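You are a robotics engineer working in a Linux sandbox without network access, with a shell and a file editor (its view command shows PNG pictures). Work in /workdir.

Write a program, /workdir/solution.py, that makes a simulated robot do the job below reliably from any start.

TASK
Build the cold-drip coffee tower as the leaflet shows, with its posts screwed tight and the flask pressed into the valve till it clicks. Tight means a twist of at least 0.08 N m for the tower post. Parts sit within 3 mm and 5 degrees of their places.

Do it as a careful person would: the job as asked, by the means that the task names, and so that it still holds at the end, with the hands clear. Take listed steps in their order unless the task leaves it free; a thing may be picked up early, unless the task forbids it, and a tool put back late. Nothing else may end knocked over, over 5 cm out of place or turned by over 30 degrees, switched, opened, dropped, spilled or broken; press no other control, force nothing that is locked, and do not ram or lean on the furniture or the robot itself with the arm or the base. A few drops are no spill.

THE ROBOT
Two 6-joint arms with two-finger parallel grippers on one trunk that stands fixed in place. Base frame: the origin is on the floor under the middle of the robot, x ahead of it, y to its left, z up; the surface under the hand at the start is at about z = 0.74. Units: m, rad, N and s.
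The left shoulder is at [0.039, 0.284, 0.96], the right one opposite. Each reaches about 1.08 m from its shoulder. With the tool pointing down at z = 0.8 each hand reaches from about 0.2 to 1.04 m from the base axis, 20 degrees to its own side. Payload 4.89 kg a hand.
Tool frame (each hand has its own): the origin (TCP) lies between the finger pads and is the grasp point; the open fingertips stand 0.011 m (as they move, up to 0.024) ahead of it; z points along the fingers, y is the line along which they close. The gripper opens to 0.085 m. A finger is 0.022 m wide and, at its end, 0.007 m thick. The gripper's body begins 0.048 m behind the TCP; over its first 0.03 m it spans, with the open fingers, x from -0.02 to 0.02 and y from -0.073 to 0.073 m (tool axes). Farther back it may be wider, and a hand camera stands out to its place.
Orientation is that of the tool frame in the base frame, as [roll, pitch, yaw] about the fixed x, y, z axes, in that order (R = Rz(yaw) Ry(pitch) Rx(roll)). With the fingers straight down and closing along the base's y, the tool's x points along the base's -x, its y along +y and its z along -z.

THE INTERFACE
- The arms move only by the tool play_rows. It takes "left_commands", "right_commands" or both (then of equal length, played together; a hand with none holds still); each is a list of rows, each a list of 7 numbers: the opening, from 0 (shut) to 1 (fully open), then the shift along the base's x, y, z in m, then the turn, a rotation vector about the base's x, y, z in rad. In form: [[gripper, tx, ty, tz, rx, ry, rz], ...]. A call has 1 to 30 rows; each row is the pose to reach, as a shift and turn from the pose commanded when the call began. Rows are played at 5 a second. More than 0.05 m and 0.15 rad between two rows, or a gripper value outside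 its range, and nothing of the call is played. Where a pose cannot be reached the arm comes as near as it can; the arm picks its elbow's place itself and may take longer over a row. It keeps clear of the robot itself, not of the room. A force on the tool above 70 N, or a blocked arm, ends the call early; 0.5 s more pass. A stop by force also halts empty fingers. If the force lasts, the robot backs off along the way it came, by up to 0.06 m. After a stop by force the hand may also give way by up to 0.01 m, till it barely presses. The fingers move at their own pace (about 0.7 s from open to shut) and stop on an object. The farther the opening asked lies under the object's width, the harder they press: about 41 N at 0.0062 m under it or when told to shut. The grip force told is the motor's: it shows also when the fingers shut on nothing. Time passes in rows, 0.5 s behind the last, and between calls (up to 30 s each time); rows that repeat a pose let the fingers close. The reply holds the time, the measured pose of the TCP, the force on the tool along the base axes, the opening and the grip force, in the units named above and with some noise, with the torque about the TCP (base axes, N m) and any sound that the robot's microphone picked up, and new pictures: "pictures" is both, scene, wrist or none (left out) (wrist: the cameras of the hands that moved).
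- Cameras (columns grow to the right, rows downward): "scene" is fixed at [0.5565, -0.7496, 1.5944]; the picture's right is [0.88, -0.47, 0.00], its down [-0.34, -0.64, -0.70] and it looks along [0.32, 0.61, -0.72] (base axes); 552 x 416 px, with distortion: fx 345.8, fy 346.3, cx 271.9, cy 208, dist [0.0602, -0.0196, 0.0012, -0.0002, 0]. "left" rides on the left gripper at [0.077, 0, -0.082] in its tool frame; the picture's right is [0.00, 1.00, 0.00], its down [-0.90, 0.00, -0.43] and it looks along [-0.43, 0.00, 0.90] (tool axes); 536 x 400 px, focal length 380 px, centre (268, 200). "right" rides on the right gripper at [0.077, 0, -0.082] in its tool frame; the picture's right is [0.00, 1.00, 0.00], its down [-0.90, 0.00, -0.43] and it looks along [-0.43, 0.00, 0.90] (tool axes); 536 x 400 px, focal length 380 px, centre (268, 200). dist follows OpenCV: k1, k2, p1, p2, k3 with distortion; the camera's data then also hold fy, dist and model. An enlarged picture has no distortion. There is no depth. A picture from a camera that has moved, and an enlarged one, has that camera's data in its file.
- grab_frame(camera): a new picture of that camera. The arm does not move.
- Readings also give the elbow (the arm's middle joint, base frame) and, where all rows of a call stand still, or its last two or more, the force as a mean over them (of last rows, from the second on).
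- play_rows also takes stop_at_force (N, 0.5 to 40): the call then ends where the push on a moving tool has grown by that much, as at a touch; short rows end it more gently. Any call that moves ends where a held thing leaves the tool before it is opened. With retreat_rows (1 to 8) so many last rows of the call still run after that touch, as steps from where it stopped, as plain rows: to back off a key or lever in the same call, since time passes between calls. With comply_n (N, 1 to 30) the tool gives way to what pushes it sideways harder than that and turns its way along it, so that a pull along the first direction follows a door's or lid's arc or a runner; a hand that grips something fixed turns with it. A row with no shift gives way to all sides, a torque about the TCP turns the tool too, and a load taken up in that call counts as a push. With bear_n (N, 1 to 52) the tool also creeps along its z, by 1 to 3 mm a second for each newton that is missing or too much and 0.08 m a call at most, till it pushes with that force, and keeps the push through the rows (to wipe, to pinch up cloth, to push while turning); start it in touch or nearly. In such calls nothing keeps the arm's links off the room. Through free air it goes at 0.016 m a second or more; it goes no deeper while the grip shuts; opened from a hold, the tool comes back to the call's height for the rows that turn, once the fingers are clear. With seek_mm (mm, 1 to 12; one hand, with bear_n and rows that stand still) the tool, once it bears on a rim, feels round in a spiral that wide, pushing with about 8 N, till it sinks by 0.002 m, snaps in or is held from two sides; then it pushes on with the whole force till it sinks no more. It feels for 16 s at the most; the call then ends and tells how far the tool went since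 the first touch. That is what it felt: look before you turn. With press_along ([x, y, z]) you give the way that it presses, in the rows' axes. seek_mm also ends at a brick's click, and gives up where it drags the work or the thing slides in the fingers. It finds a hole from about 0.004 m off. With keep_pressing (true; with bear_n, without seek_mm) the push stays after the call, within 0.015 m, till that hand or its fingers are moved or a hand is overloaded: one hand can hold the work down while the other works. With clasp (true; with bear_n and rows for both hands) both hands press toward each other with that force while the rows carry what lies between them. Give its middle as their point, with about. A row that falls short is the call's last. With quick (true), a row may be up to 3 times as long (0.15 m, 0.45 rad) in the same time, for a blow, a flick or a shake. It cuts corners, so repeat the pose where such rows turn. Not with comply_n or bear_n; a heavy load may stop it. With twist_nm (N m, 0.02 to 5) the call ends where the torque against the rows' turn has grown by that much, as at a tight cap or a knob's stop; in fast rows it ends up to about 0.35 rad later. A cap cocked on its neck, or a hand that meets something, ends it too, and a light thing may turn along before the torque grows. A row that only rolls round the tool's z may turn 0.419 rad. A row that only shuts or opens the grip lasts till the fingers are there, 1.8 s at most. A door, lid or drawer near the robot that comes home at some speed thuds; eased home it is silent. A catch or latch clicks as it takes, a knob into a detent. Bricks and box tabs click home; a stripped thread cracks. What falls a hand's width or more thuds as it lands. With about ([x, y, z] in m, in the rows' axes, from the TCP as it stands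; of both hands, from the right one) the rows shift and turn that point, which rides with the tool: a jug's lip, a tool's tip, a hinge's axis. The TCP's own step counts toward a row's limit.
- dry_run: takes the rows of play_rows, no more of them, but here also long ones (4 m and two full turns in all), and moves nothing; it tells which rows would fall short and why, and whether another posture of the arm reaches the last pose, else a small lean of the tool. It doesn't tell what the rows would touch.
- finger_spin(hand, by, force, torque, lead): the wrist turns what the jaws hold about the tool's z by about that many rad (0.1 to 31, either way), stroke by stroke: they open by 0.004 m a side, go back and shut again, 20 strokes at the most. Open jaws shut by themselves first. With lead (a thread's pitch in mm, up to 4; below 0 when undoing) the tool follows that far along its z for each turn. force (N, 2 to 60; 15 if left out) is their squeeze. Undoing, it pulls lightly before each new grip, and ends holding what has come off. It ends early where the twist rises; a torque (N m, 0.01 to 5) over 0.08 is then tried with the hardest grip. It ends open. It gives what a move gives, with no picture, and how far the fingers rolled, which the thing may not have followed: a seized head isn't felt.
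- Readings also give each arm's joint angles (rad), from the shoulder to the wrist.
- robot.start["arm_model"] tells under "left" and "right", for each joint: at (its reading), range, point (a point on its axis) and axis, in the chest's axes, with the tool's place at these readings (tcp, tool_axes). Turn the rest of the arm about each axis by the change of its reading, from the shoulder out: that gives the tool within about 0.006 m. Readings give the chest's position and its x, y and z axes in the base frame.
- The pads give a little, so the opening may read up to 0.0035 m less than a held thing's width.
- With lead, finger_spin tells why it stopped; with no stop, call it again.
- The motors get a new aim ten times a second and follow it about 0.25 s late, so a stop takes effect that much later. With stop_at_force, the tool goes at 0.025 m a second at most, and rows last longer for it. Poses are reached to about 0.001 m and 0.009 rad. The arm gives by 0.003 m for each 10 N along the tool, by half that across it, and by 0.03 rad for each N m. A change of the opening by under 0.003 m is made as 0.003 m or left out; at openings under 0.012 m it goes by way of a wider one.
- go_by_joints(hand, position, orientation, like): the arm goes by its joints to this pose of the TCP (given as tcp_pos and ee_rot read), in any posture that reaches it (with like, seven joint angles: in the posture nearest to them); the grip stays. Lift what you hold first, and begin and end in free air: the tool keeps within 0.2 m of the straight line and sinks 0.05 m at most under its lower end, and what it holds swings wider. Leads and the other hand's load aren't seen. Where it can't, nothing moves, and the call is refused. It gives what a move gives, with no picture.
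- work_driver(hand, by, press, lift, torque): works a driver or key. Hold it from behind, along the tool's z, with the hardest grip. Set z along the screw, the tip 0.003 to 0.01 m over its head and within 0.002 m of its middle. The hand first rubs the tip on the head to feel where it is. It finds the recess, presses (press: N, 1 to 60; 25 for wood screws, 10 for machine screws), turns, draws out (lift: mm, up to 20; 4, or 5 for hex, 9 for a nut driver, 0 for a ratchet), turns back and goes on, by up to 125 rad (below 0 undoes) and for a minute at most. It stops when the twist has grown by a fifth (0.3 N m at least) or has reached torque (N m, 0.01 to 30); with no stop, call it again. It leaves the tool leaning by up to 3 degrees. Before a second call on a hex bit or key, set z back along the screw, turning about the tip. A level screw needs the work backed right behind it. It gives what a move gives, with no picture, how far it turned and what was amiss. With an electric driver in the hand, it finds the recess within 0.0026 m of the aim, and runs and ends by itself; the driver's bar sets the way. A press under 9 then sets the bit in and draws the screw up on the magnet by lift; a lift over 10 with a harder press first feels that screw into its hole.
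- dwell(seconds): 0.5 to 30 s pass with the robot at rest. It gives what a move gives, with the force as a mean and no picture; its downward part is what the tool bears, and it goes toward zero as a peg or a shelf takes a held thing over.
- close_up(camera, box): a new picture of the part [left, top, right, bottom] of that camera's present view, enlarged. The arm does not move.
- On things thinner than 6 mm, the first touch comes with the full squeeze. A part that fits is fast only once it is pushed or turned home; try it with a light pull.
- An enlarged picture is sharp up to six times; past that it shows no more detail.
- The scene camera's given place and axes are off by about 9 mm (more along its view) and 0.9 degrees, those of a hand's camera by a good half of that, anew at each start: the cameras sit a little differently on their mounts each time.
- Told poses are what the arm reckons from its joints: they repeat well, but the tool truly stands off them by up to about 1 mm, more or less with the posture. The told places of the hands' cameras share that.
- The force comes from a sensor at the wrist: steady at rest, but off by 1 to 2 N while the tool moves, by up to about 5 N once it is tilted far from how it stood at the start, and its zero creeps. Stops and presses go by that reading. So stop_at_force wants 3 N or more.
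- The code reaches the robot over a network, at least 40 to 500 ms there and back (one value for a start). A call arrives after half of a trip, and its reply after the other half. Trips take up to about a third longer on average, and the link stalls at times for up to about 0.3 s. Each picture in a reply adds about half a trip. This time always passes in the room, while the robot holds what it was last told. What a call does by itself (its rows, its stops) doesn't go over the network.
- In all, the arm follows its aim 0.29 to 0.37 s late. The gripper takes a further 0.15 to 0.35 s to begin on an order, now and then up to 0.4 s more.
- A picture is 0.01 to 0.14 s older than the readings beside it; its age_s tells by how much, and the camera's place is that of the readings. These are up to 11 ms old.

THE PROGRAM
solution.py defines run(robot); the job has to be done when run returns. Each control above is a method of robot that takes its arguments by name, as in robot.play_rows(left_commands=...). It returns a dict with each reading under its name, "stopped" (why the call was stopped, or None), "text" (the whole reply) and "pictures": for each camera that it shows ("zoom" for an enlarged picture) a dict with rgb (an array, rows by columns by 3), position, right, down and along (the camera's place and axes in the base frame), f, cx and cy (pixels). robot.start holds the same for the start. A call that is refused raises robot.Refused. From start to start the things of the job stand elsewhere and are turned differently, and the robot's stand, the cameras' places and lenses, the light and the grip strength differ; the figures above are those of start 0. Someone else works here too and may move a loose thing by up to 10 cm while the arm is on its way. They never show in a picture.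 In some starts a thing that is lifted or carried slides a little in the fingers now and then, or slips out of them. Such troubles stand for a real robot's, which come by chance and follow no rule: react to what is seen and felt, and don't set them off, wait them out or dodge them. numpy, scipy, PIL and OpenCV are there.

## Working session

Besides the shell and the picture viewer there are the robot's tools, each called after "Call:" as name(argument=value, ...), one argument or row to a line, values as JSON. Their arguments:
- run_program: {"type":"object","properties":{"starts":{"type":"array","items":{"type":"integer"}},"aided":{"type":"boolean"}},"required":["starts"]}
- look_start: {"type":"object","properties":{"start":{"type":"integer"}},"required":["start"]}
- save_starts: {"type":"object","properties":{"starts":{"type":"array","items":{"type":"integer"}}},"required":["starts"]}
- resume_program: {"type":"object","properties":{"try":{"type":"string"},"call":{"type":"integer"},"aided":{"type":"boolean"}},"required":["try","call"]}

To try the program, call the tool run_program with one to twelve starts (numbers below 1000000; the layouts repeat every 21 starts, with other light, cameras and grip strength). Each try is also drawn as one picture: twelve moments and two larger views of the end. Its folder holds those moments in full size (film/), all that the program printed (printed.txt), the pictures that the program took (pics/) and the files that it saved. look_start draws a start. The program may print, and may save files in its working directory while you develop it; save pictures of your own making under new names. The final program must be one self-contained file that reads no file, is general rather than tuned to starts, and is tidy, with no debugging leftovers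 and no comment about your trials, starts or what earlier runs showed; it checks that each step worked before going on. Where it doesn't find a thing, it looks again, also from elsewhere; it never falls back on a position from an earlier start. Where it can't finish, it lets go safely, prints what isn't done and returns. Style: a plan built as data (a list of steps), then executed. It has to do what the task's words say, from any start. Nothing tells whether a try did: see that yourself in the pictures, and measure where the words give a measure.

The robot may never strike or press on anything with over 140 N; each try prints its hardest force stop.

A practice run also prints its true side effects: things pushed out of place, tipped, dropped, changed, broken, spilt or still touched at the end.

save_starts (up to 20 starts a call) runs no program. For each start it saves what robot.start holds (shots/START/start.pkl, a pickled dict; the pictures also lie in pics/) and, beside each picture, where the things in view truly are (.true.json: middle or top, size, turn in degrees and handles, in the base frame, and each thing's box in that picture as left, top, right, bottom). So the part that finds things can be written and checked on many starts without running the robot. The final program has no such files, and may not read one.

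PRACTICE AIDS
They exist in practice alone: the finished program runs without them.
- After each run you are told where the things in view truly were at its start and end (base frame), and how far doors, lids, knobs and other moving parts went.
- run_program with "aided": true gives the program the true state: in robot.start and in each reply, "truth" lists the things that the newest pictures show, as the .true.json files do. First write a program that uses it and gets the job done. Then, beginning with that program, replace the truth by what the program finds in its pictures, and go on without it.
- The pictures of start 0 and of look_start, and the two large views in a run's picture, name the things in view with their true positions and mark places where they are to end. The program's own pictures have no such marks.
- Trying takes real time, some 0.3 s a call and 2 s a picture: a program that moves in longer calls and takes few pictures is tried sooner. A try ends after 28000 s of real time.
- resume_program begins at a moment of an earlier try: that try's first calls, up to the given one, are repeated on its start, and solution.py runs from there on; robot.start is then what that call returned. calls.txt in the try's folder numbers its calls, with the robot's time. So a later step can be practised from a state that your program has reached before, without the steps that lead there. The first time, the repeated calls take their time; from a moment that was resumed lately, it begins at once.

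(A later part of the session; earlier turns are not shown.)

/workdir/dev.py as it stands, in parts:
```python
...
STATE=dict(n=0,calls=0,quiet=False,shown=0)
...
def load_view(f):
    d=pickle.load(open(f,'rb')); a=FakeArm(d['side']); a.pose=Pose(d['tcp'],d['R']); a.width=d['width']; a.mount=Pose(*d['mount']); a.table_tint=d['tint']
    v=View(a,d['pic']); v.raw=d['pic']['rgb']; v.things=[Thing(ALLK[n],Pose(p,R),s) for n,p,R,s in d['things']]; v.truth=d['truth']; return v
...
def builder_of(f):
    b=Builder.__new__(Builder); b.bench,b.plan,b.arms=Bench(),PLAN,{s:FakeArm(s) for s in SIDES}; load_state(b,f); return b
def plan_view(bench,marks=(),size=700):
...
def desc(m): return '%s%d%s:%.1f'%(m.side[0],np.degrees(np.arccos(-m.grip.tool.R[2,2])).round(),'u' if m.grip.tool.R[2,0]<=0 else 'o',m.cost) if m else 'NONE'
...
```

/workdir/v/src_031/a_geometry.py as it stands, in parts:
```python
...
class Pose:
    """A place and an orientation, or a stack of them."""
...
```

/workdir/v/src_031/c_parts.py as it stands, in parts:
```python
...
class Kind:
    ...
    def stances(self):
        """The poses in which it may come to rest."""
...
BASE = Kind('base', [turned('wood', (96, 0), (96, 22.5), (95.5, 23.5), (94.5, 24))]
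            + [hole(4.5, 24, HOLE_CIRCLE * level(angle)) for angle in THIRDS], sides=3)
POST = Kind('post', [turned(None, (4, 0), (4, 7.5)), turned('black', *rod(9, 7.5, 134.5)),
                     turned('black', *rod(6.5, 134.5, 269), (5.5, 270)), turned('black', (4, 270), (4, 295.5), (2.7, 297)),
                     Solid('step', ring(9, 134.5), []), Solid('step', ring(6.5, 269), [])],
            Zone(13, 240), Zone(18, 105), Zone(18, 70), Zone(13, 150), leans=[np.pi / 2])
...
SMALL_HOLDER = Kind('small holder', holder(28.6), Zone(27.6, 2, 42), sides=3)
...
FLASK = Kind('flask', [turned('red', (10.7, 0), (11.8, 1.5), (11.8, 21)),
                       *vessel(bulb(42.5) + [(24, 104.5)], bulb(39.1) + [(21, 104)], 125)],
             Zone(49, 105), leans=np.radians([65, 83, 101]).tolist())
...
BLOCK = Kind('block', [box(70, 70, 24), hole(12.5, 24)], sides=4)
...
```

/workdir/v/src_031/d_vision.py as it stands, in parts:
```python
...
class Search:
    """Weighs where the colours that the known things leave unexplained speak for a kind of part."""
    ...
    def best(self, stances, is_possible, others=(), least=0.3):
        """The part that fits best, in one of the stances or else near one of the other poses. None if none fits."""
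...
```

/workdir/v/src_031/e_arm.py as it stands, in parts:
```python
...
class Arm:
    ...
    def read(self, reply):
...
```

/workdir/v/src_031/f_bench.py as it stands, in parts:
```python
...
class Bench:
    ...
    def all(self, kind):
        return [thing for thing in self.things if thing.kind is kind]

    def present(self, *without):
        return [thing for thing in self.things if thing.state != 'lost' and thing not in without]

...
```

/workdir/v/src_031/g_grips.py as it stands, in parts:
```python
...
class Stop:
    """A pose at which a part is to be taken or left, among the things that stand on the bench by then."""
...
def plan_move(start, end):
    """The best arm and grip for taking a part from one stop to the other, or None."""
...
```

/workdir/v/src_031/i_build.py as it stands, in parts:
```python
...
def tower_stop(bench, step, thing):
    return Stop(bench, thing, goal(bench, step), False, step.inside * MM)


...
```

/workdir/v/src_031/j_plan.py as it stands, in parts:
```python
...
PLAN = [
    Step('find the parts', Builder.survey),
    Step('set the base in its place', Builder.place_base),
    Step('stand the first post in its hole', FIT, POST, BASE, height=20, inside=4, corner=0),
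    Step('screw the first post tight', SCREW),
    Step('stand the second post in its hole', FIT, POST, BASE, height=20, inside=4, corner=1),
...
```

```bash
cd /workdir; export OMP_NUM_THREADS=1; cat lib.py; cat > v/e.py <<'EOF'
import sys
exec(open('lib.py').read())
for f in ['state08_194','state13_345','state14_525']:
    b=builder_of('runs/031_start32/%s.pkl'%f)
    step=PLAN[14]
    for t in b.bench.things: print(t.kind.name,t.pose.p.round(4),round(np.degrees(t.pose.yaw),1),round(np.degrees(t.pose.tilt),2),t.state) if f=='state14_525' or t.kind in (POST,BASE,SMALL_HOLDER) else None
    th=b.bench.all(SMALL_HOLDER)[0]
    s,e=Stop(b.bench,th,th.pose,True),tower_stop(b.bench,step,th)
    print(f,desc(plan_move(s,e)),desc(plan_move(s,s)),desc(plan_move(e,e)))
cv2.imwrite('v/a.png',plan_view(b.bench))
EOF
rm -f v/a.png; python3 v/e.py
```

```text
import glob
for f in sorted(glob.glob('/workdir/src/*.py')): exec(compile(open(f).read(),f,'exec'))
exec(open('/workdir/dev.py').read())
np.set_printoptions(suppress=True,linewidth=160,precision=3)
base [0.662 0.058 0.74 ] -65.8 0.0 built
post [ 0.693 -0.01   0.756] 26.4 0.0 built
post [0.705 0.118 0.756] 35.2 0.0 built
post [0.589 0.065 0.756] -68.7 0.0 built
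small holder [0.748 0.469 0.74 ] 86.1 0.0 loose
state08_194 NONE NONE l0u:0.6
base [0.661 0.057 0.74 ] -65.8 0.0 built
post [ 0.692 -0.01   0.756] 26.5 0.0 built
post [0.705 0.117 0.756] 35.3 0.0 built
post [0.588 0.065 0.756] -68.7 0.0 built
small holder [0.748 0.469 0.74 ] 86.1 0.0 loose
state13_345 NONE NONE l0u:0.6
base [0.662 0.058 0.74 ] -65.7 0.0 built
post [ 0.692 -0.01   0.756] 26.5 0.0 built
post [0.705 0.118 0.756] 35.3 0.0 built
post [0.588 0.065 0.756] -68.6 0.0 built
rack [0.917 0.269 0.74 ] 63.4 0.0 fixed
large holder [0.662 0.058 0.891] 54.3 0.0 built
small holder [0.748 0.469 0.74 ] 86.1 0.0 lost
flask [ 0.726 -0.374  0.746] -48.8 0.0 loose
carafe [0.662 0.058 0.758] 53.9 0.0 built
cup [0.662 0.058 0.888] -65.7 0.0 built
lid [ 0.889 -0.284  0.74 ] 105.4 0.0 loose
funnel [0.662 0.058 0.851] -65.8 0.0 built
spreader [0.662 0.058 0.962] -71.4 0.0 built
valve [ 0.87  -0.198  0.74 ] -11.7 0.0 loose
finial [ 0.72  -0.113  0.74 ] 128.2 0.0 loose
finial [ 0.775 -0.169  0.74 ] 124.4 0.0 loose
finial [ 0.657 -0.468  0.74 ] -155.5 0.0 loose
block [0.743 0.463 0.74 ] -90.9 0.0 fixed
leaflet [ 1.038 -0.383  0.74 ] 6.2 0.0 fixed
state14_525 NONE NONE l0u:0.6
```

```bash
cd /workdir; cat src/c_parts.py; head -4 runs/031_start*/log.txt | grep -E "mounts|==>" | cut -c1-220
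```

```text
# ---------------------------------------------------------------- the parts (measures in mm, z up from the lowest point)

HOLE_CIRCLE = 74
THIRDS = np.arange(3) * 2 * np.pi / 3


@dataclass
class Solid:
    """A convex piece of a part. The drums are the cylinders that stand for it as an obstacle."""
    colour: str
    points: np.ndarray
    drums: list


def ring(radius, z, at=(0, 0), count=48):
    angles = np.arange(count) * 2 * np.pi / count
    radius *= 1 + np.pi ** 2 / 3 / count ** 2
    return np.c_[at[0] + radius * np.cos(angles), at[1] + radius * np.sin(angles), np.full(count, z)] * MM


def turned(colour, *profile):
    """A solid of revolution from pairs of radius and height."""
    radii, heights = np.array(profile, float).T * MM
    levels = np.linspace(heights[0], heights[-1], 2 + int(np.ptp(radii) / 0.006))
    drums = [[0, 0, (low + high) / 2, *UP, np.interp(np.linspace(low, high), heights, radii).max(), (high - low) / 2]
             for low, high in zip(levels, levels[1:])]
    return Solid(colour, np.vstack([ring(*pair) for pair in profile]), drums)


def rod(radius, low, high):
    return [(radius, z) for z in np.linspace(low, high, 8)]


def bulb(radius):
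    return [(radius * np.sin(angle), 64.3 - radius * np.cos(angle)) for angle in np.linspace(0.28, 2.2, 12)]


def vessel(outer, inner, top):
    """Glass, which shows its colour only within its inner wall, and a neck in a sleeve."""
    return [turned(None, *outer), replace(turned('glass', *inner), drums=[]),
            turned('tan', (24.5, top - 18.8), (24.5, top - 4)), turned(None, (24, top - 4), (24, top))]


def hole(radius, z, at=(0, 0)):
    return Solid('hole', ring(radius, z, at, 24), [])


def box(length, width, height):
    corners = [(x, y, z) for x in (-length / 2, length / 2) for y in (-width / 2, width / 2) for z in (0, height)]
    drums = [[x * MM, y * MM, height / 2 * MM, *UP, 0.023, height / 2 * MM]
             for x in np.linspace(18 - length / 2, length / 2 - 18, round(length / 35)) for y in (-17, 17)]
    return Solid('pine', np.array(corners) * MM, drums)


def easel(half_length=215, height=300, lean=0.45):
    """A sheet that leans back along x from its lower edge."""
    face = [(lean * z - 4, y, z) for y in np.linspace(-half_length, half_length, 12) for z in np.linspace(0, height, 8)]
    drums = [[(50 + lean * z) * MM, 0, z * MM, 0, 1, 0, 0.045, (half_length + 10) * MM] for z in range(10, height, 45)]
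    return Solid('white', np.array(face + [(170, y, 0) for y in (-half_length, half_length)]) * MM, drums)


def holder(hub_radius, half_width=13.8, height=15):
    points = np.vstack([ring(half_width, z, (x, 0), 32) for x in (20, 47, HOLE_CIRCLE) for z in (0, height)])
    return [turned('wood', (hub_radius, 0), (hub_radius, height))] + [
        Solid('wood', points @ yawed(angle).T,
              [[*(level(angle) * out + UP * height / 2) * MM, *UP, 0.0145, height / 2 * MM] for out in (40, 57, 74)])
        for angle in THIRDS]


def spread_out(points, spacing):
    """As few of the points as leave no gap wider than the spacing."""
    chosen, gaps = [], np.ones(len(points))
    while gaps.max() > spacing:
        chosen.append(points[gaps.argmax()])
        gaps = np.minimum(gaps, norm(points - chosen[-1], axis=1))
    return np.array(chosen)


@dataclass
class Zone:
    """Where the jaws can take a part: its width there, the fingertips' lowest height and the way out from its axis."""
    width: float
    floor: float
    out: float = 0


class Kind:
    """A kind of part. It is round, or looks the same from a number of sides."""

    def __init__(self, name, solids, *zones, sides=0, leans=()):
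        self.name, self.solids, self.zones, self.sides, self.leans = name, solids, zones, sides, leans
        self.points = np.vstack([solid.points for solid in solids])
        self.drums = np.array([drum for solid in solids for drum in solid.drums])
        self.height, self.radius = self.points[:, 2].max(), norm(self.points[:, :2], axis=1).max()
        self.skin = spread_out(self.points, min(0.02, self.height / 2 + self.radius / 8))
        self.middle = np.array([0, 0, self.height / 2])
        colours = [solid.colour for solid in solids if solid.colour not in (None, 'step')]
        self.probes = {colour: self.inner_points(colour) for colour in colours}

    def inner_points(self, colour):
        inner = []
        for points in [solid.points for solid in self.solids if solid.colour == colour]:
            shrunk = (points - points.mean(0)) * np.clip(1 - 0.01 / (np.ptp(points, axis=0) + 1e-6), 0.2, 1)
            inner += [points.mean(0) + shrunk, points.mean(0) + shrunk / 2]
        extent = np.sort(np.ptp(np.vstack(inner), axis=0))
        return spread_out(np.vstack(inner), min(extent[2] / 6, extent[1] + 0.001))

    def resting(self, tilt):
        """Its pose on the table, leaning by that much."""
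        return Pose((TABLE - (self.points @ pitched(tilt)[2]).min()) * UP, pitched(tilt))

    @cached_property
    def stances(self):
        """The poses in which it may come to rest."""
        if self.sides or self.leans:
            return [self.resting(tilt) for tilt in self.leans or [0]]
        profile = np.c_[norm(self.points[:, :2], axis=1), self.points[:, 2]]
        hull = cv2.convexHull(np.vstack([profile, profile * [-1, 1]]).round(4).astype(np.float32))[:, 0]
        sides = np.roll(hull, -1, 0) - hull
        return [self.resting(np.arctan2(abs(up), out)) for out, up in sides if up >= 0 and np.hypot(out, up) > 0.014]


BASE = Kind('base', [turned('wood', (96, 0), (96, 22.5), (95.5, 23.5), (94.5, 24))]
            + [hole(4.5, 24, HOLE_CIRCLE * level(angle)) for angle in THIRDS], sides=3)
POST = Kind('post', [turned(None, (4, 0), (4, 7.5)), turned('black', *rod(9, 7.5, 134.5)),
                     turned('black', *rod(6.5, 134.5, 269), (5.5, 270)), turned('black', (4, 270), (4, 295.5), (2.7, 297)),
                     Solid('step', ring(9, 134.5), []), Solid('step', ring(6.5, 269), [])],
            Zone(13, 240), Zone(18, 105), Zone(18, 70), Zone(13, 150), leans=[np.pi / 2])
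CARAFE = Kind('carafe', vessel([(37, 0), (37, 38), (24, 80.5)], [(34, 4), (34, 38), (21, 80.5)], 100), Zone(49, 82))
FUNNEL = Kind('funnel', [turned('white', (20.3, 0), (20.3, 7)), turned('white', (27, 7), (27, 21), (26, 22))], Zone(54, 4))
LARGE_HOLDER = Kind('large holder', holder(36.7), Zone(27.6, 2, 48), sides=3)
SMALL_HOLDER = Kind('small holder', holder(28.6), Zone(27.6, 2, 42), sides=3)
CUP = Kind('cup', [turned(None, (20, 0), (20, 18)), turned('grounds', (24.8, 21), (24.8, 74)),
                   turned('glass', (28, 18), (28, 98))], Zone(56, 74))
SPREADER = Kind('spreader', [turned('steel', (24, 0), (24, 3)), turned('steel', (6, 3), (6, 43), (5, 44))], Zone(12, 26))
FINIAL = Kind('finial', [turned('brass', (9, 0), (9, 18.5), (8.5, 20.7), (7.2, 22.3), (4.5, 23.2))], Zone(18, 4))
VALVE = Kind('valve', [turned('brass', (11.5, 0), (11.5, 24)), turned('brass', (19, 24), (19, 51.2), (18.2, 52))],
             Zone(38, 28))
FLASK = Kind('flask', [turned('red', (10.7, 0), (11.8, 1.5), (11.8, 21)),
                       *vessel(bulb(42.5) + [(24, 104.5)], bulb(39.1) + [(21, 104)], 125)],
             Zone(49, 105), leans=np.radians([65, 83, 101]).tolist())
LID = Kind('lid', [turned('wood', (20.3, 0), (20.3, 8)), turned('wood', (26, 8), (26, 17.3), (25.1, 19.2), (23, 20))],
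           Zone(52, 3))
RACK = Kind('rack', [box(170, 70, 40)], sides=2)
RACK_PLACES = np.array([(x, 0, 6) for x in (-55, 0, 55)]) * MM
FULL_RACK = Kind('rack of posts', RACK.solids + [Solid(solid.colour, solid.points + place, [])
                                                 for place in RACK_PLACES for solid in POST.solids], sides=2)
BLOCK = Kind('block', [box(70, 70, 24), hole(12.5, 24)], sides=4)
LEAFLET = Kind('leaflet', [easel()])


@dataclass(eq=False)
class Thing:
    """Its state is one of loose, held, lost, built, askew and fixed."""
    kind: Kind
    pose: Pose
    state: str = 'loose'

    @property
    def middle(self):
        return self.pose.place(self.kind.middle)

    def drums(self):
        drums = self.kind.drums
        return np.c_[self.pose.place(drums[:, :3]), drums[:, 3:6] @ self.pose.R.T, drums[:, 6:]]

    def settled(self, stances):
        """Its pose in the stance that it is nearest to, and how far its skin would move to get there."""
        options, skin = [], self.kind.skin
        for stance in stances:
            R = swing(self.pose.axis, yawed(bearing(-self.pose.axis)) @ stance.axis) @ self.pose.R
            pose = Pose(np.r_[self.middle[:2], stance.place(self.kind.middle)[2]] - R @ self.kind.middle, R)
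            options.append((pose, norm(pose.place(skin) - self.pose.place(skin), axis=1).max()))
        return min(options, key=lambda option: option[1])
==> runs/031_start21/log.txt <==
47/20 mounts [3.0 2.3 8.9] [1.8 -2.9 -5.4] [('flask', [0.57, -0.354]), ('block', [0.74, -0.271])]
==> runs/031_start24/log.txt <==
48/20 mounts [2.9 1.5 -12.6] [3.9 0.1 1.4] [('flask', [0.761, -0.37]), ('block', [0.742, -0.297])]
==> runs/031_start26/log.txt <==
47/20 mounts [1.3 2.1 -12.0] [3.1 3.6 5.2] [('flask', [0.726, -0.338]), ('block', [0.726, -0.338])]
==> runs/031_start28/log.txt <==
47/20 mounts [-2.3 1.5 -0.7] [1.4 1.3 -0.4] [('flask', [0.739, -0.38]), ('block', [0.739, -0.38])]
==> runs/031_start30/log.txt <==
47/20 mounts [-2.0 -6.5 -1.5] [-0.0 3.2 3.4] [('flask', [0.891, 0.015]), ('block', [0.74, -0.27])]
==> runs/031_start31/log.txt <==
47/20 mounts [-0.5 -6.0 9.8] [5.8 0.8 12.2] [('flask', [0.78, -0.337]), ('block', [0.78, -0.337])]
==> runs/031_start32/log.txt <==
47/20 mounts [3.6 1.1 13.3] [-0.7 4.3 -0.7] [('flask', [0.726, -0.373]), ('block', [0.743, 0.463])]
==> runs/031_start33/log.txt <==
47/20 mounts [4.3 4.3 -6.5] [1.4 3.0 5.3] [('flask', [0.587, -0.241]), ('block', [0.739, -0.47])]
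==> runs/031_start35/log.txt <==
47/20 mounts [-0.4 -3.2 0.4] [2.4 -2.5 5.1] [('flask', [0.772, -0.419]), ('block', [0.772, -0.419])]
==> runs/031_start36/log.txt <==
47/20 mounts [3.0 5.8 0.9] [0.9 5.5 1.7] [('flask', [0.847, -0.352]), ('block', [0.847, -0.351])]
```

View /workdir/runs/031_start32/film.png

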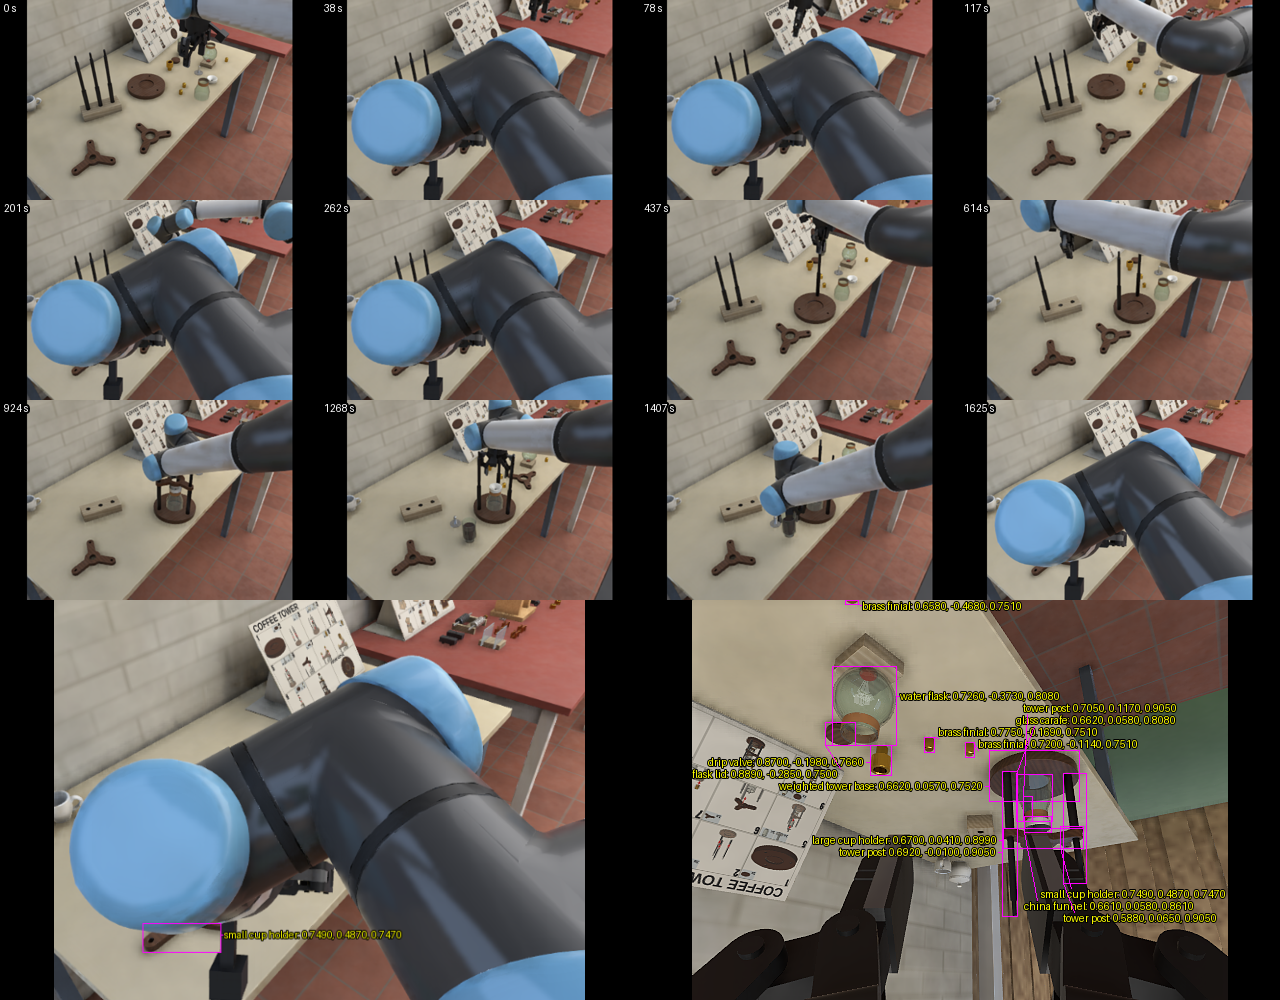

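```bash
cd /workdir; cat src/d_vision.py; cat survey_test.py
```

```text
# ---------------------------------------------------------------- pictures

# Lowest and highest log brightness, red less green and blue less green, each beside the table's own.
COLOURS = {
    'table': [(-0.55, 0.3), (-0.022, 0.022), (-0.045, 0.045)],
    'pine': [(-0.8, -0.12), (0.035, 0.1), (-0.12, 0.01)],
    'wood': [(-1.45, -0.45), (0.1, 0.3), (-0.12, 0.14)],
    'hole': [(-3.0, -0.95), (0.0, 0.45), (-0.2, 0.2)],
    'black': [(-3.0, -0.65), (-0.12, 0.06), (-0.05, 0.3)],
    'step': [(-3.0, -0.9), (-0.08, 0.08), (-0.05, 0.25)],
    'grounds': [(-1.4, -0.65), (-0.02, 0.16), (-0.03, 0.12)],
    'glass': [(-0.65, -0.06), (-0.14, -0.04), (-0.08, 0.05)],
    'tan': [(-1.0, -0.15), (0.1, 0.33), (-0.35, -0.06)],
    'red': [(-1.1, -0.2), (0.36, 1.0), (-0.2, 0.1)],
    'brass': [(-1.6, 0.2), (0.05, 0.45), (-1.6, -0.35)],
    'white': [(-0.4, 0.7), (-0.09, -0.02), (0.08, 0.18)],
    'steel': [(-0.6, 0.7), (-0.1, -0.01), (0.08, 0.24)],
}
COLOUR_BLUR = np.float32([0.15, 0.02, 0.03])
CONTRAST = np.array([[1 / 3, 1 / 3, 1 / 3], [2, -2, 0], [0, -1.5, 1.5]]).T


def likeness(tones, colour):
    low, high = np.float32(COLOURS[colour]).T
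    return np.exp(-((np.maximum(0, np.maximum(low - tones, tones - high)) / COLOUR_BLUR) ** 2).sum(-1))


def tones_of(rgb):
    red, green, blue = np.moveaxis(np.log(rgb + 8), -1, 0)
    return np.stack([(red + green + blue) / 3, red - green, blue - green], -1)


def sampled(image, pixels):
    return cv2.remap(image, np.float32(pixels), None, cv2.INTER_LINEAR, borderMode=cv2.BORDER_REPLICATE)


class View:
    """A picture of a hand camera, with its colours told beside the table's."""

    def __init__(self, arm, picture):
        self.arm, self.tool, self.width = arm, arm.pose, arm.width
        self.focal, self.centre = picture['f'], np.array([picture['cx'], picture['cy']]) - 0.5
        self.size = np.array(picture['rgb'].shape[1::-1])
        self.rgb = cv2.GaussianBlur(picture['rgb'].astype(np.float32), (0, 0), 0.7)
        tones, self.shades = tones_of(self.rgb), {}
        if arm.table_tint is None:
            arm.table_tint = np.median(tones[90:280, 130:-130, 1:], axis=(0, 1))
        bare = (np.abs(tones[..., 1:] - arm.table_tint) < [0.035, 0.06]).all(-1) & (tones[..., 0] > 4.2)
        self.table = np.median(tones[bare][::7], 0) if bare.sum() > 15000 else np.float32([4.9, *arm.table_tint])

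    @property
    def camera(self):
        return self.tool @ self.arm.mount

    @cached_property
    def unblocked(self):
        pixels = np.indices(self.size // 4).T.reshape(-1, 2) * 4 + 1.5
        free = self.shows(self.camera.p + self.rays(pixels)).reshape(self.size[::-1] // 4)
        return cv2.resize(free.astype(np.float32), tuple(self.size)) > 0.9

    def shade(self, colour):
        """How much each pixel is like the colour."""
        if colour not in self.shades:
            match = likeness(tones_of(self.rgb) - self.table, colour) * self.unblocked
            self.shades[colour] = cv2.convertScaleAbs(match, alpha=255)
        return self.shades[colour] / np.float32(255)

    def project(self, points):
        local = self.camera.inverse().place(points)
        return self.focal * local[:, :2] / np.maximum(local[:, 2:], 1e-3) + self.centre

    def sample(self, image, points):
        columns, rows = self.project(points.reshape(-1, 3)).round().clip(0, self.size - 1).astype(int).T
        return image[rows, columns].reshape(points.shape[:-1] + image.shape[2:]).astype(np.float32)

    def rays(self, pixels):
        return np.c_[(pixels - self.centre) / self.focal, np.ones(len(pixels))] @ self.camera.R.T

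    def at_height(self, pixels, z):
        rays, eye = self.rays(pixels), self.camera.p
        return eye + rays * (z - eye[2]) / np.minimum(rays[:, 2:], -1e-3)

    def shows(self, points):
        """Which points lie inside the picture and not behind the fingers."""
        pixels = self.project(points)
        inside = (pixels > 4).all(1) & (pixels < self.size - 5).all(1)
        eye = self.arm.mount.p
        rays = self.tool.inverse().place(points) - eye
        across = np.abs(rays[:, 0]).clip(1e-6)
        leave = np.minimum((fingertip(self.width) + 0.003 - eye[2]) / rays[:, 2].clip(1e-6), (eye[0] + 0.013) / across)
        first, last = eye + rays * ((eye[0] - 0.013) / across)[:, None], eye + rays * np.minimum(leave, 1)[:, None]
        blocked = (last[:, 0] < 0.013) & (np.abs(last[:, 1]) > self.width / 2 - 0.0015)
        return inside & ~(blocked & (np.abs(first[:, 1]) < self.width / 2 + 0.014 + 0.7 * np.abs(first[:, 2] - 0.02)))

    def lacks(self, thing):
        """Whether the table shows bare where the thing should be."""
        bare = [self.sample(self.shade('table'), points) * (1 - self.sample(self.shade(colour), points))
                for colour, probes in thing.kind.probes.items() for points in [thing.pose.place(probes)]]
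        return np.concatenate(bare).mean() > 0.65

    def hulls(self, things):
        """The outline of each solid in view, by its corners as points of the part and as pixels."""
        found, eye = [], self.camera.inverse()
        for thing in things:
            for solid in thing.kind.solids:
                local = (eye @ thing.pose).place(solid.points)
                ahead = local[:, 2] > 0.025
                pixels = self.focal * local[ahead, :2] / local[ahead, 2:] + self.centre
                if len(pixels) > 2 and (pixels.max(0) > 0).all() and (pixels.min(0) < self.size).all():
                    corners = cv2.convexHull(pixels.astype(np.float32), returnPoints=False)[:, 0]
                    found.append((thing, solid, solid.points[ahead][corners], pixels[corners]))
        return found

    def cover(self, hulls, grow):
        mask = np.zeros(self.size[::-1], np.uint8)
        for *_, pixels in hulls:
            cv2.fillConvexPoly(mask, (pixels * 8).round().astype(np.int32), 1, shift=3)
        return cv2.dilate(mask, np.ones((2 * grow + 1,) * 2)) > 0

    def outline(self, thing, hulls):
        """Points of the part on its visible outline, with their normals and colours."""
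        hulls = [hull for hull in hulls if hull[1].colour]
        for _, solid, corners, pixels in [hull for hull in hulls if hull[0] is thing]:
            sides = np.roll(pixels, -1, 0) - pixels
            ends = np.r_[0, np.cumsum(norm(sides, axis=1))]
            along = np.linspace(1e-6, ends[-1], int(np.clip(ends[-1] / 4, 20, 200)), endpoint=False)
            side = np.searchsorted(ends, along) - 1
            share = ((along - ends[side]) / (ends[side + 1] - ends[side]))[:, None]
            points = corners[side] * (1 - share) + np.roll(corners, -1, 0)[side] * share
            placed = thing.pose.place(points)
            spots, clear = self.project(placed), self.shows(placed)
            for other, piece, _, border in hulls:
                if piece.colour in ('hole', 'step', 'glass') or other is thing and (piece is solid or piece.colour == 'tan'):
                    continue
                over = overlapped(spots, border)
                if piece.colour != solid.colour and over.any():
                    over &= placed[:, 2] < other.pose.place(piece.points)[:, 2].max() - 0.001
                clear &= ~over
            if clear.any():
                normals = sides[side, ::-1] * [1, -1] / norm(sides[side], axis=1)[:, None]
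                yield points[clear], normals[clear], solid.colour

    def edges(self, spots, normals, colour, reach):
        """Where the colour ends along each normal, how clear that edge is, and how well its colour fits."""
        offsets = np.arange(-reach - 3, reach + 3.1, 0.5)
        across = np.array([-1, 0, 1])[:, None, None, None] * (normals[:, None, ::-1] * [1, -1])
        grid = spots[:, None] + offsets[:, None] * normals[:, None] + across
        rgb = np.mean([sampled(self.rgb, lines) for lines in grid], 0)
        change = gaussian_filter1d(rgb, 1.0, axis=1, order=1) / (rgb.mean((1, 2), keepdims=True) + 8)
        slope = norm(change @ CONTRAST, axis=2)
        match = likeness(tones_of(rgb) - self.table, colour)
        ending = np.maximum(match[:, 1:-11], match[:, 3:-9]) * (1 - 0.6 * match[:, 10:-2])
        peak = (slope[:, 6:-6] >= slope[:, 5:-7]) & (slope[:, 6:-6] >= slope[:, 7:-5])
        merit = peak * np.sqrt(slope[:, 6:-6]) * (0.15 + ending) / (1 + 0.5 * (offsets[6:-6] / reach) ** 2)
        best, rows = merit.argmax(1), np.arange(len(spots))
        before, here, after = (slope[rows, best + k] for k in (5, 6, 7))
        found = offsets[best + 6] + 0.25 * np.clip((before - after) / (before + after - 2 * here - 1e-9), -2, 2)
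        clarity = peak[rows, best] * np.minimum(here / 0.02, 1)
        return spots + found[:, None] * normals, clarity, 0.15 + 0.85 * ending[rows, best]


def overlapped(spots, border, margin=2.0):
    """Which pixels lie in or close to a convex polygon."""
    if (spots.min(0) > border.max(0) + margin).any() or (spots.max(0) < border.min(0) - margin).any():
        return np.zeros(len(spots), bool)
    normals = (np.roll(border, -1, 0) - border)[:, ::-1] * [1, -1]
    normals /= norm(normals, axis=1)[:, None] + 1e-9
    return (spots @ normals.T - (border * normals).sum(1)).max(1) < margin


# ---------------------------------------------------------------- fitting parts to their outlines

FIRM = 1e-6
ANY_WAY = [0.02, 0.02, 0.005, 0.15, 0.15, 0.15]
MOUNT_SPREAD = [0.004] * 3 + [0.007] * 3


@dataclass
class Body:
    """Things that move as one, by about the spread: a shift and a turn in the frame `about`."""
    things: list
    spread: list
    about: Pose
    marks: int = 0
    support: float = 0
    snugness: float = 0

    @property
    def found(self):
        """Enough of its outline was in view, and lay on edges of the right colour."""
        return self.marks >= 12 and self.support > 0.3

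    @property
    def merit(self):
        """How well the outline fits, also where glass or a mirroring side has taken on another colour."""
        return (self.support + self.snugness) / 2 * (self.marks >= 12)


def loose_body(thing):
    """A part that can slide and turn on the table."""
    round_and_upright = not thing.kind.sides and abs(thing.pose.axis[2]) > 0.9999
    return Body([thing], [0.02, 0.02, FIRM, FIRM, FIRM, FIRM if round_and_upright else 0.25], Pose(thing.middle))


def fit(bodies, views, others=(), reaches=(8, 4, 2), arms=()):
    """Moves the bodies, and the cameras of these arms on their mounts, till outlines and edges agree."""
    everything = {*others, *(thing for body in bodies for thing in body.things)}
    prior = np.ravel([body.spread for body in bodies] + [MOUNT_SPREAD] * len(arms)) ** -2.0
    moved = np.zeros(len(prior))
    for reach in reaches:
        marks = []
        for view in views:
            hulls = view.hulls(everything)
            marks += [(index, view, thing, points, normals,
                       *view.edges(view.project(thing.pose.place(points)), normals, colour, reach))
                      for index, body in enumerate(bodies) for thing in body.things
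                      for points, normals, colour in view.outline(thing, hulls)]
        for scale in (reach, reach / 2, reach / 3, reach / 4):
            curve, pull, hits = np.diag(prior), prior * moved, [[] for _ in bodies]
            for index, view, thing, points, normals, edges, clarity, hue in marks:
                misses, slopes = misfit(view, thing.pose.place(points), normals, edges, bodies[index].about)
                blocks = [index] + [len(bodies) + k for k, arm in enumerate(arms) if arm is view.arm]
                unknowns = (6 * np.array(blocks)[:, None] + np.arange(6)).ravel()
                slopes, weights = slopes[:, :len(unknowns)], clarity * hue / (1 + (misses / scale) ** 2)
                curve[np.ix_(unknowns, unknowns)] += slopes.T @ (slopes * weights[:, None])
                pull[unknowns] += slopes.T @ (weights * misses)
                hits[index].extend(np.c_[(np.abs(misses) < 1.5) & (clarity * hue > 0.35), (np.abs(misses) < 1) * clarity])
            step = -np.linalg.solve(curve, pull)
            moved += step
            changes = [Pose(change[:3], turn(change[3:])) for change in step.reshape(-1, 6)]
            for body, change, hit in zip(bodies, changes, hits):
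                body.marks, (body.support, body.snugness) = len(hit), np.mean(hit or [(0, 0)], 0)
                for thing in body.things:
                    thing.pose = body.about @ change @ body.about.inverse() @ thing.pose
            for arm, change in zip(arms, changes[len(bodies):]):
                arm.mount = arm.mount @ change
    return bodies[0]


def misfit(view, placed, normals, edges, about):
    """The pixels by which the points miss their edges, and how that changes as they or the camera move."""
    camera = view.camera
    local = camera.inverse().place(placed)
    flat = local[:, :2] / local[:, 2:]
    slope = np.c_[normals, -(normals * flat).sum(1)] * view.focal / local[:, 2:]
    pull = slope @ camera.R.T @ about.R
    misses = ((view.focal * flat + view.centre - edges) * normals).sum(1)
    return misses, np.c_[pull, np.cross(about.inverse().place(placed), pull), -slope, -np.cross(local, slope)]


# ---------------------------------------------------------------- watching a part in the fingers

class Imprint:
    """The contrast across the outline of a part just taken. It stays the same as long as the part stays put."""

    def __init__(self, view, hold, kind):
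        thing = Thing(kind, view.tool @ hold)
        marks = list(view.outline(thing, view.hulls([thing])))
        points, normals = (np.vstack([mark[k] for mark in marks]) for k in (0, 1))
        self.points, self.normals = (values[::len(values) // 120 + 1] for values in (points, normals))
        self.hold, self.first, self.agreement = hold, next(self.profiles(view, stacked([hold]))), 1

    def profiles(self, view, holds):
        spots = view.project((view.tool @ holds).place(self.points).reshape(-1, 3)).reshape(len(holds.p), -1, 1, 2)
        tones, across = np.log(view.rgb + 20) @ np.float32(CONTRAST), np.arange(-7, 8)[:, None] * self.normals[:, None]
        for places in spots:
            strips = sampled(tones, places + across)
            steps = np.sqrt(norm(strips[:, 2:] - strips[:, :-2], axis=-1))
            steps -= steps.mean(1, keepdims=True)
            steps /= norm(steps, axis=1, keepdims=True) + 0.2
            yield steps.ravel() / (norm(steps) + 1e-9)

    def match(self, view, holds):
        """How alike the picture is for each hold, made a little less by its distance from the last one."""
        some = self.points[::10]
        distances = norm(holds.place(some) - self.hold.place(some), axis=-1).mean(1)
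        return np.array([profile @ self.first for profile in self.profiles(view, holds)]) - 8 * distances

    def follow(self, view):
        """The part's move in the tool's frame since the last picture: a slide down and a swing about the pads."""
        before, self.agreement = self.hold, self.match(view, stacked([self.hold]))[0]
        if self.agreement < 0.7:
            pads, random = (fingertip(view.width) - 0.008) * UP, np.random.default_rng(0)
            slides, angles = combinations(np.arange(0, 0.024, 0.0008), np.arange(-60, 61) * 0.005)
            holds = Pose(pads - slides[:, None] * view.tool.R[2] * [1, 0, 1], pitched(angles)) @ before.shifted(-pads)
            for scale in (0.0008, 0.0005, 0.0003, 0.0002):
                best = holds[np.argsort(-self.match(view, holds))[:6].repeat(50)]
                moves = random.normal(0, scale, (300, 3)) * (np.arange(300) % 50 > 0)[:, None]
                holds = Pose(pads + moves * [1, 0, 1], pitched(10 * moves[:, 1])) @ best.shifted(-pads)
            scores = self.match(view, holds)
            if scores.max() > max(self.agreement + 0.07, 0.25):
                self.hold, self.agreement = holds[scores.argmax()], scores.max()
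        return self.hold @ before.inverse()


# ---------------------------------------------------------------- searching for parts

WAYS = np.array([level(angle) for angle in np.arange(12) * np.pi / 6])


class Search:
    """Weighs where the colours that the known things leave unexplained speak for a kind of part."""

    def __init__(self, kind, views, known, fallen=False):
        self.kind, self.views, self.known, self.fallen = kind, views, known, fallen
        self.colours, self.probes = list(kind.probes), list(kind.probes.values())
        self.maps = [self.weigh_pixels(view) for view in views]
        self.random = np.random.default_rng(len(known) + len(views))

    def weigh_pixels(self, view):
        """Layers: the evidence for each colour, whether it counts, whether it's free, whether it's in view."""
        hulls = view.hulls(self.known)
        covered, explained = view.cover(hulls, 3), np.zeros(view.size[::-1], bool)
        for colour in {solid.colour for _, solid, *_ in hulls} - {None, 'step'}:
            explained |= view.cover([hull for hull in hulls if hull[1].colour == colour], 3) & (view.shade(colour) > 0.1)
        any_own = np.max([view.shade(colour) for colour in self.colours], 0)
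        counts = view.unblocked & (~covered | ~explained & (any_own > 0.5))
        evidence = [counts * (np.maximum(view.shade(colour), 0.6 * any_own) - view.shade('table') * (1 - any_own))
                    for colour in self.colours]
        free = np.maximum(np.maximum(view.shade('table'), view.shade('pine')), covered & view.unblocked)
        return np.dstack(evidence + [counts, free, view.unblocked]).astype(np.float16)

    def summed(self, points):
        return sum(view.sample(layers, points) for view, layers in zip(self.views, self.maps)).mean(1)

    def evidence(self, poses):
        """From -1 for bare table to 1 for the part's own colours, and how many views' worth speak of it."""
        sums = [self.summed(poses.place(probes))[:, [layer, -3]] for layer, probes in enumerate(self.probes)]
        total, count = np.average(sums, 0, [len(probes) for probes in self.probes]).T
        return total / (count + 1e-6), count

    def score(self, poses):
        """The evidence, made less by few views and by a place that isn't surrounded by the table."""
        skin = poses.place(self.kind.skin)
        middle = skin.mean(1, keepdims=True)
        around = middle + WAYS * (((skin - middle) @ WAYS.T).max(1)[..., None] + 0.02)
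        free, whole = self.summed(around * [1, 1, 0] + TABLE * UP)[:, -2:].T
        value, count = self.evidence(poses)
        return value * count / (count + 0.5) * np.minimum(1, 0.1 + 1.5 * free / (whole + 0.1))

    def guesses(self, stances):
        """Poses that put some point of the part on some pixel of its colour, small patches included."""
        count, random = max(500, 6000 * self.fallen // len(self.views) // len(self.probes)), self.random
        for view, layers in zip(self.views, self.maps):
            for layer, probes in enumerate(self.probes):
                likely = cv2.erode((layers[..., layer] > 0.7).astype(np.uint8), np.ones((2, 2)))
                _, labels, stats, _ = cv2.connectedComponentsWithStats(likely)
                rows, columns = np.nonzero(likely & (stats[labels, 4] > 12))
                if len(rows):
                    chances = stats[labels[rows, columns], 4] ** -0.7
                    pixels = random.choice(np.c_[columns, rows], count, p=chances / chances.sum())
                    spins = Pose(np.zeros(3)).spun(random.uniform(0, 2 * np.pi, count))
                    poses = spins @ stacked(stances)[random.integers(len(stances), size=count)]
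                    points = (poses @ Pose(random.choice(probes, count))).p
                    yield poses.shifted(view.at_height(pixels, points[:, 2:]) - points)

    def polish(self, thing):
        """Tries ever smaller moves on the table, or in all ways for a fallen part, and keeps the best."""
        size = max(self.kind.radius, self.kind.height / 2)
        for scale in (0.012, 0.008, 0.006, 0.004, 0.003, 0.002):
            shifts, turns, slides = self.random.normal(0, scale, (3, 150, 3)) * (np.arange(150) > 0)[:, None]
            shifts = shifts * [1, 1, self.fallen / 2] + slides[:, :1] * thing.pose.axis * [1, 1, 0] * size / 0.04
            turns = turns * [self.fallen / 2, self.fallen / 2, 1.5] / size
            poses = Pose(thing.middle + shifts, turn(turns)) @ thing.pose.shifted(-thing.middle)
            thing.pose = poses[self.score(poses).argmax()]

    def refit(self, thing, stances):
        """Fits the outline, in one of the stances if that does about as well as a free pose."""
        if self.kind.sides:
            fit([loose_body(thing)], self.views, self.known, (12, 6))
            poses = thing.pose.spun(np.linspace(-np.pi, np.pi, 120) / self.kind.sides)
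            thing.pose = poses[gaussian_filter1d(self.evidence(poses)[0], 2, mode='wrap').argmax()]
        if not self.fallen and thing.pose.tilt < 0.01:
            return fit([loose_body(thing)], self.views, self.known)
        free = fit([Body([thing], ANY_WAY, Pose(thing.middle))], self.views, self.known, (12, 8, 4, 2))
        pose, gap = thing.settled(stances)
        rest = Thing(self.kind, pose)
        body = fit([loose_body(rest)], self.views, self.known, (6, 4, 2))
        if body.support < free.support * (0.75 if gap < 0.006 else 1):
            return replace(free, support=0.85 * free.support)
        thing.pose = rest.pose
        return body

    def candidates(self, stances, is_possible):
        """Rough poses, the likeliest first. A fallen part is also tried end for end."""
        batches = list(self.guesses(stances)) or [stacked(stances)]
        scores = np.concatenate([self.score(batch) for batch in batches])
        poses = Pose(np.vstack([batch.p for batch in batches]), np.vstack([batch.R for batch in batches]))
        poses = poses[np.argsort(-scores)[:600]]
        middles, scores = (poses @ Pose(self.kind.middle)).p, self.score(poses) * is_possible(self.kind, poses)
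        while scores.max() > 0.1:
            first = scores.argmax()
            thing = Thing(self.kind, poses[first])
            self.polish(thing)
            yield scores[first], thing.pose
            if self.fallen and not self.kind.sides:
                yield scores[first], thing.pose @ Pose(self.kind.height * UP, FINGERS_DOWN)
            scores[(norm(middles - middles[first], axis=1) < 0.02) & (poses.axis @ poses.axis[first] > 0.9)] = 0

    def best(self, stances, is_possible, others=(), least=0.3):
        """The part that fits best, in one of the stances or else near one of the other poses. None if none fits."""
        best, merit = None, 0
        for rough, pose in islice(self.candidates(stances * 3 + list(others), is_possible), 12 if self.fallen else 5):
            if rough < 0.8 * merit:
                break
            thing = Thing(self.kind, pose)
            body = self.refit(thing, stances)
            score = self.score(stacked([thing.pose]))[0] * is_possible(self.kind, stacked([thing.pose]))[0]
            STATE.get('tell') and print('   cand', round(rough, 2), thing.middle, np.degrees(thing.pose.tilt).round(), 'score %.2f support %.2f' % (score, body.support), body.marks)  # DEV
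            if body.marks >= 12 and body.support > least and score > 0.25 and score * body.support > merit:
                best, merit = thing, score * body.support
        return best
exec(open('lib.py').read())
import sys,resource
STATE['quiet']=True
for d in sys.argv[1:]:
    t0=time.process_time(); arms={s:FakeArm(s) for s in SIDES}; views=[]; truth={}
    last=int(open('runs/%s/log.txt'%d).read().split('\n')[1].split()[0].split('/')[1]) if 'mounts' in open('runs/%s/log.txt'%d).read().split('\n')[1] else 20
    def nxt():
        k=pickle.load(open('runs/%s/view%03d.pkl'%(d,len(views)+1),'rb')); a=arms[k['side']]; a.pose=Pose(k['tcp'],k['R']); a.width=k['width']; views.append(View(a,k['pic']))
        for x in k['truth'] or []: truth[x['name'],round(x['centre'][0],2),round(x['centre'][1],2)]=x
    b=Bench()
    for _ in range(8): nxt()
    b.map_table(views); b.take_stock(views); b.calibrate(views); miss=[k.name for k in b.missing()]
    while len(views)<last: nxt()
    if miss: b.take_stock(views)
    b.calibrate(views); b.refit(views); b.calibrate(views); b.map_table(views)
    T=true_things(truth.values()); print(d,'missing',miss,[k.name for k in b.missing()],'cpu',round(time.process_time()-t0),'MB',resource.getrusage(0).ru_maxrss//1024)
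    out=[]
    for t in b.things:
        c=[u for u in T if u.kind is t.kind]
        if c:
            u=min(c,key=lambda u:norm(u.middle-t.middle)); e=(t.middle-u.middle)/MM
            if norm(e)>2.5 or t.kind is FLASK: out.append('%s %s tilt %.1f/%.1f'%(t.kind.name,e.round(1),np.degrees(t.pose.tilt),np.degrees(u.pose.tilt)))
    print('   ',*out,sep='; ')
```

```bash
cd /workdir; export OMP_NUM_THREADS=1; cat > v/blk.py <<'EOF'
exec(open('lib.py').read())
import sys
STATE['quiet']=True
for d in sys.argv[1:]:
    b=builder_of(sorted(glob.glob('%s/state01_*'%d),key=lambda f:int(f.split('_')[-1][:-4]))[0]).bench
    views=[load_view('%s/view%03d.pkl'%(d,k)) for k in range(1,9)]
    for v in views: v.arm.mount=Pose(*pickle.load(open(sorted(glob.glob('%s/state01_*'%d))[0],'rb'))['arms'][v.arm.side][:2])
    was=b.all(BLOCK); b.things=[t for t in b.things if t.kind is not BLOCK]
    fl=b.all(FLASK)[0]
    print(d,'was',[t.middle for t in was],'flask',fl.middle,round(np.degrees(fl.pose.tilt)),'table',views[0].table)
    STATE['tell']=True
    t=Search(BLOCK,views,b.present()).best(stances(BLOCK),b.is_possible)
    print('  ->',t and t.middle)
EOF
python3 v/blk.py runs/031_start32 runs/031_start31 runs/031_start21 runs/031_start26
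```

```text
runs/031_start32 was [array([0.743, 0.463, 0.752])] flask [ 0.726 -0.373  0.808] 0 table [ 5.109  0.063 -0.128]
   cand 0.59 [0.743 0.463 0.752] 0.0 score 0.54 support 0.34 167
   cand 0.54 [ 1.266 -0.113  0.752] 0.0 score 0.00 support 0.00 0
   cand 0.54 [ 0.726 -0.373  0.752] 0.0 score 0.40 support 0.65 133
   cand 0.54 [ 1.257 -0.119  0.752] 0.0 score 0.54 support 0.00 0
   cand 0.54 [ 1.266 -0.114  0.752] 0.0 score 0.00 support 0.00 0
  -> [ 0.726 -0.373  0.752]
runs/031_start31 was [array([ 0.78 , -0.337,  0.752])] flask [ 0.78  -0.337  0.808] 0 table [ 5.067  0.007 -0.109]
   cand 0.64 [ 0.78  -0.337  0.752] 0.0 score 0.60 support 0.64 190
   cand 0.55 [0.67  0.172 0.752] 0.0 score 0.45 support 0.18 263
   cand 0.52 [ 1.054 -0.407  0.752] 0.0 score 0.00 support 0.19 42
   cand 0.5 [ 1.164 -0.216  0.752] 0.0 score 0.54 support 0.00 0
   cand 0.44 [0.674 0.433 0.752] 0.0 score 0.37 support 0.30 142
  -> [ 0.78  -0.337  0.752]
runs/031_start21 was [array([ 0.74 , -0.271,  0.752])] flask [ 0.57  -0.354  0.782] 65 table [ 5.003  0.032 -0.13 ]
   cand 0.83 [ 0.74  -0.271  0.752] 0.0 score 0.83 support 0.93 292
  -> [ 0.74  -0.271  0.752]
runs/031_start26 was [array([ 0.726, -0.338,  0.752])] flask [ 0.726 -0.338  0.808] 0 table [ 5.012  0.044 -0.15 ]
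   cand 0.59 [ 0.726 -0.338  0.752] 0.0 score 0.54 support 0.69 145
   cand 0.52 [ 1.183 -0.18   0.752] 0.0 score 0.48 support 0.00 0
   cand 0.48 [0.74  0.492 0.752] 0.0 score 0.43 support 0.27 116
   cand 0.46 [ 1.082 -0.441  0.752] 0.0 score 0.00 support 0.00 24
   cand 0.46 [ 1.172 -0.336  0.752] 0.0 score 0.00 support 0.00 0
  -> [ 0.726 -0.338  0.752]
```

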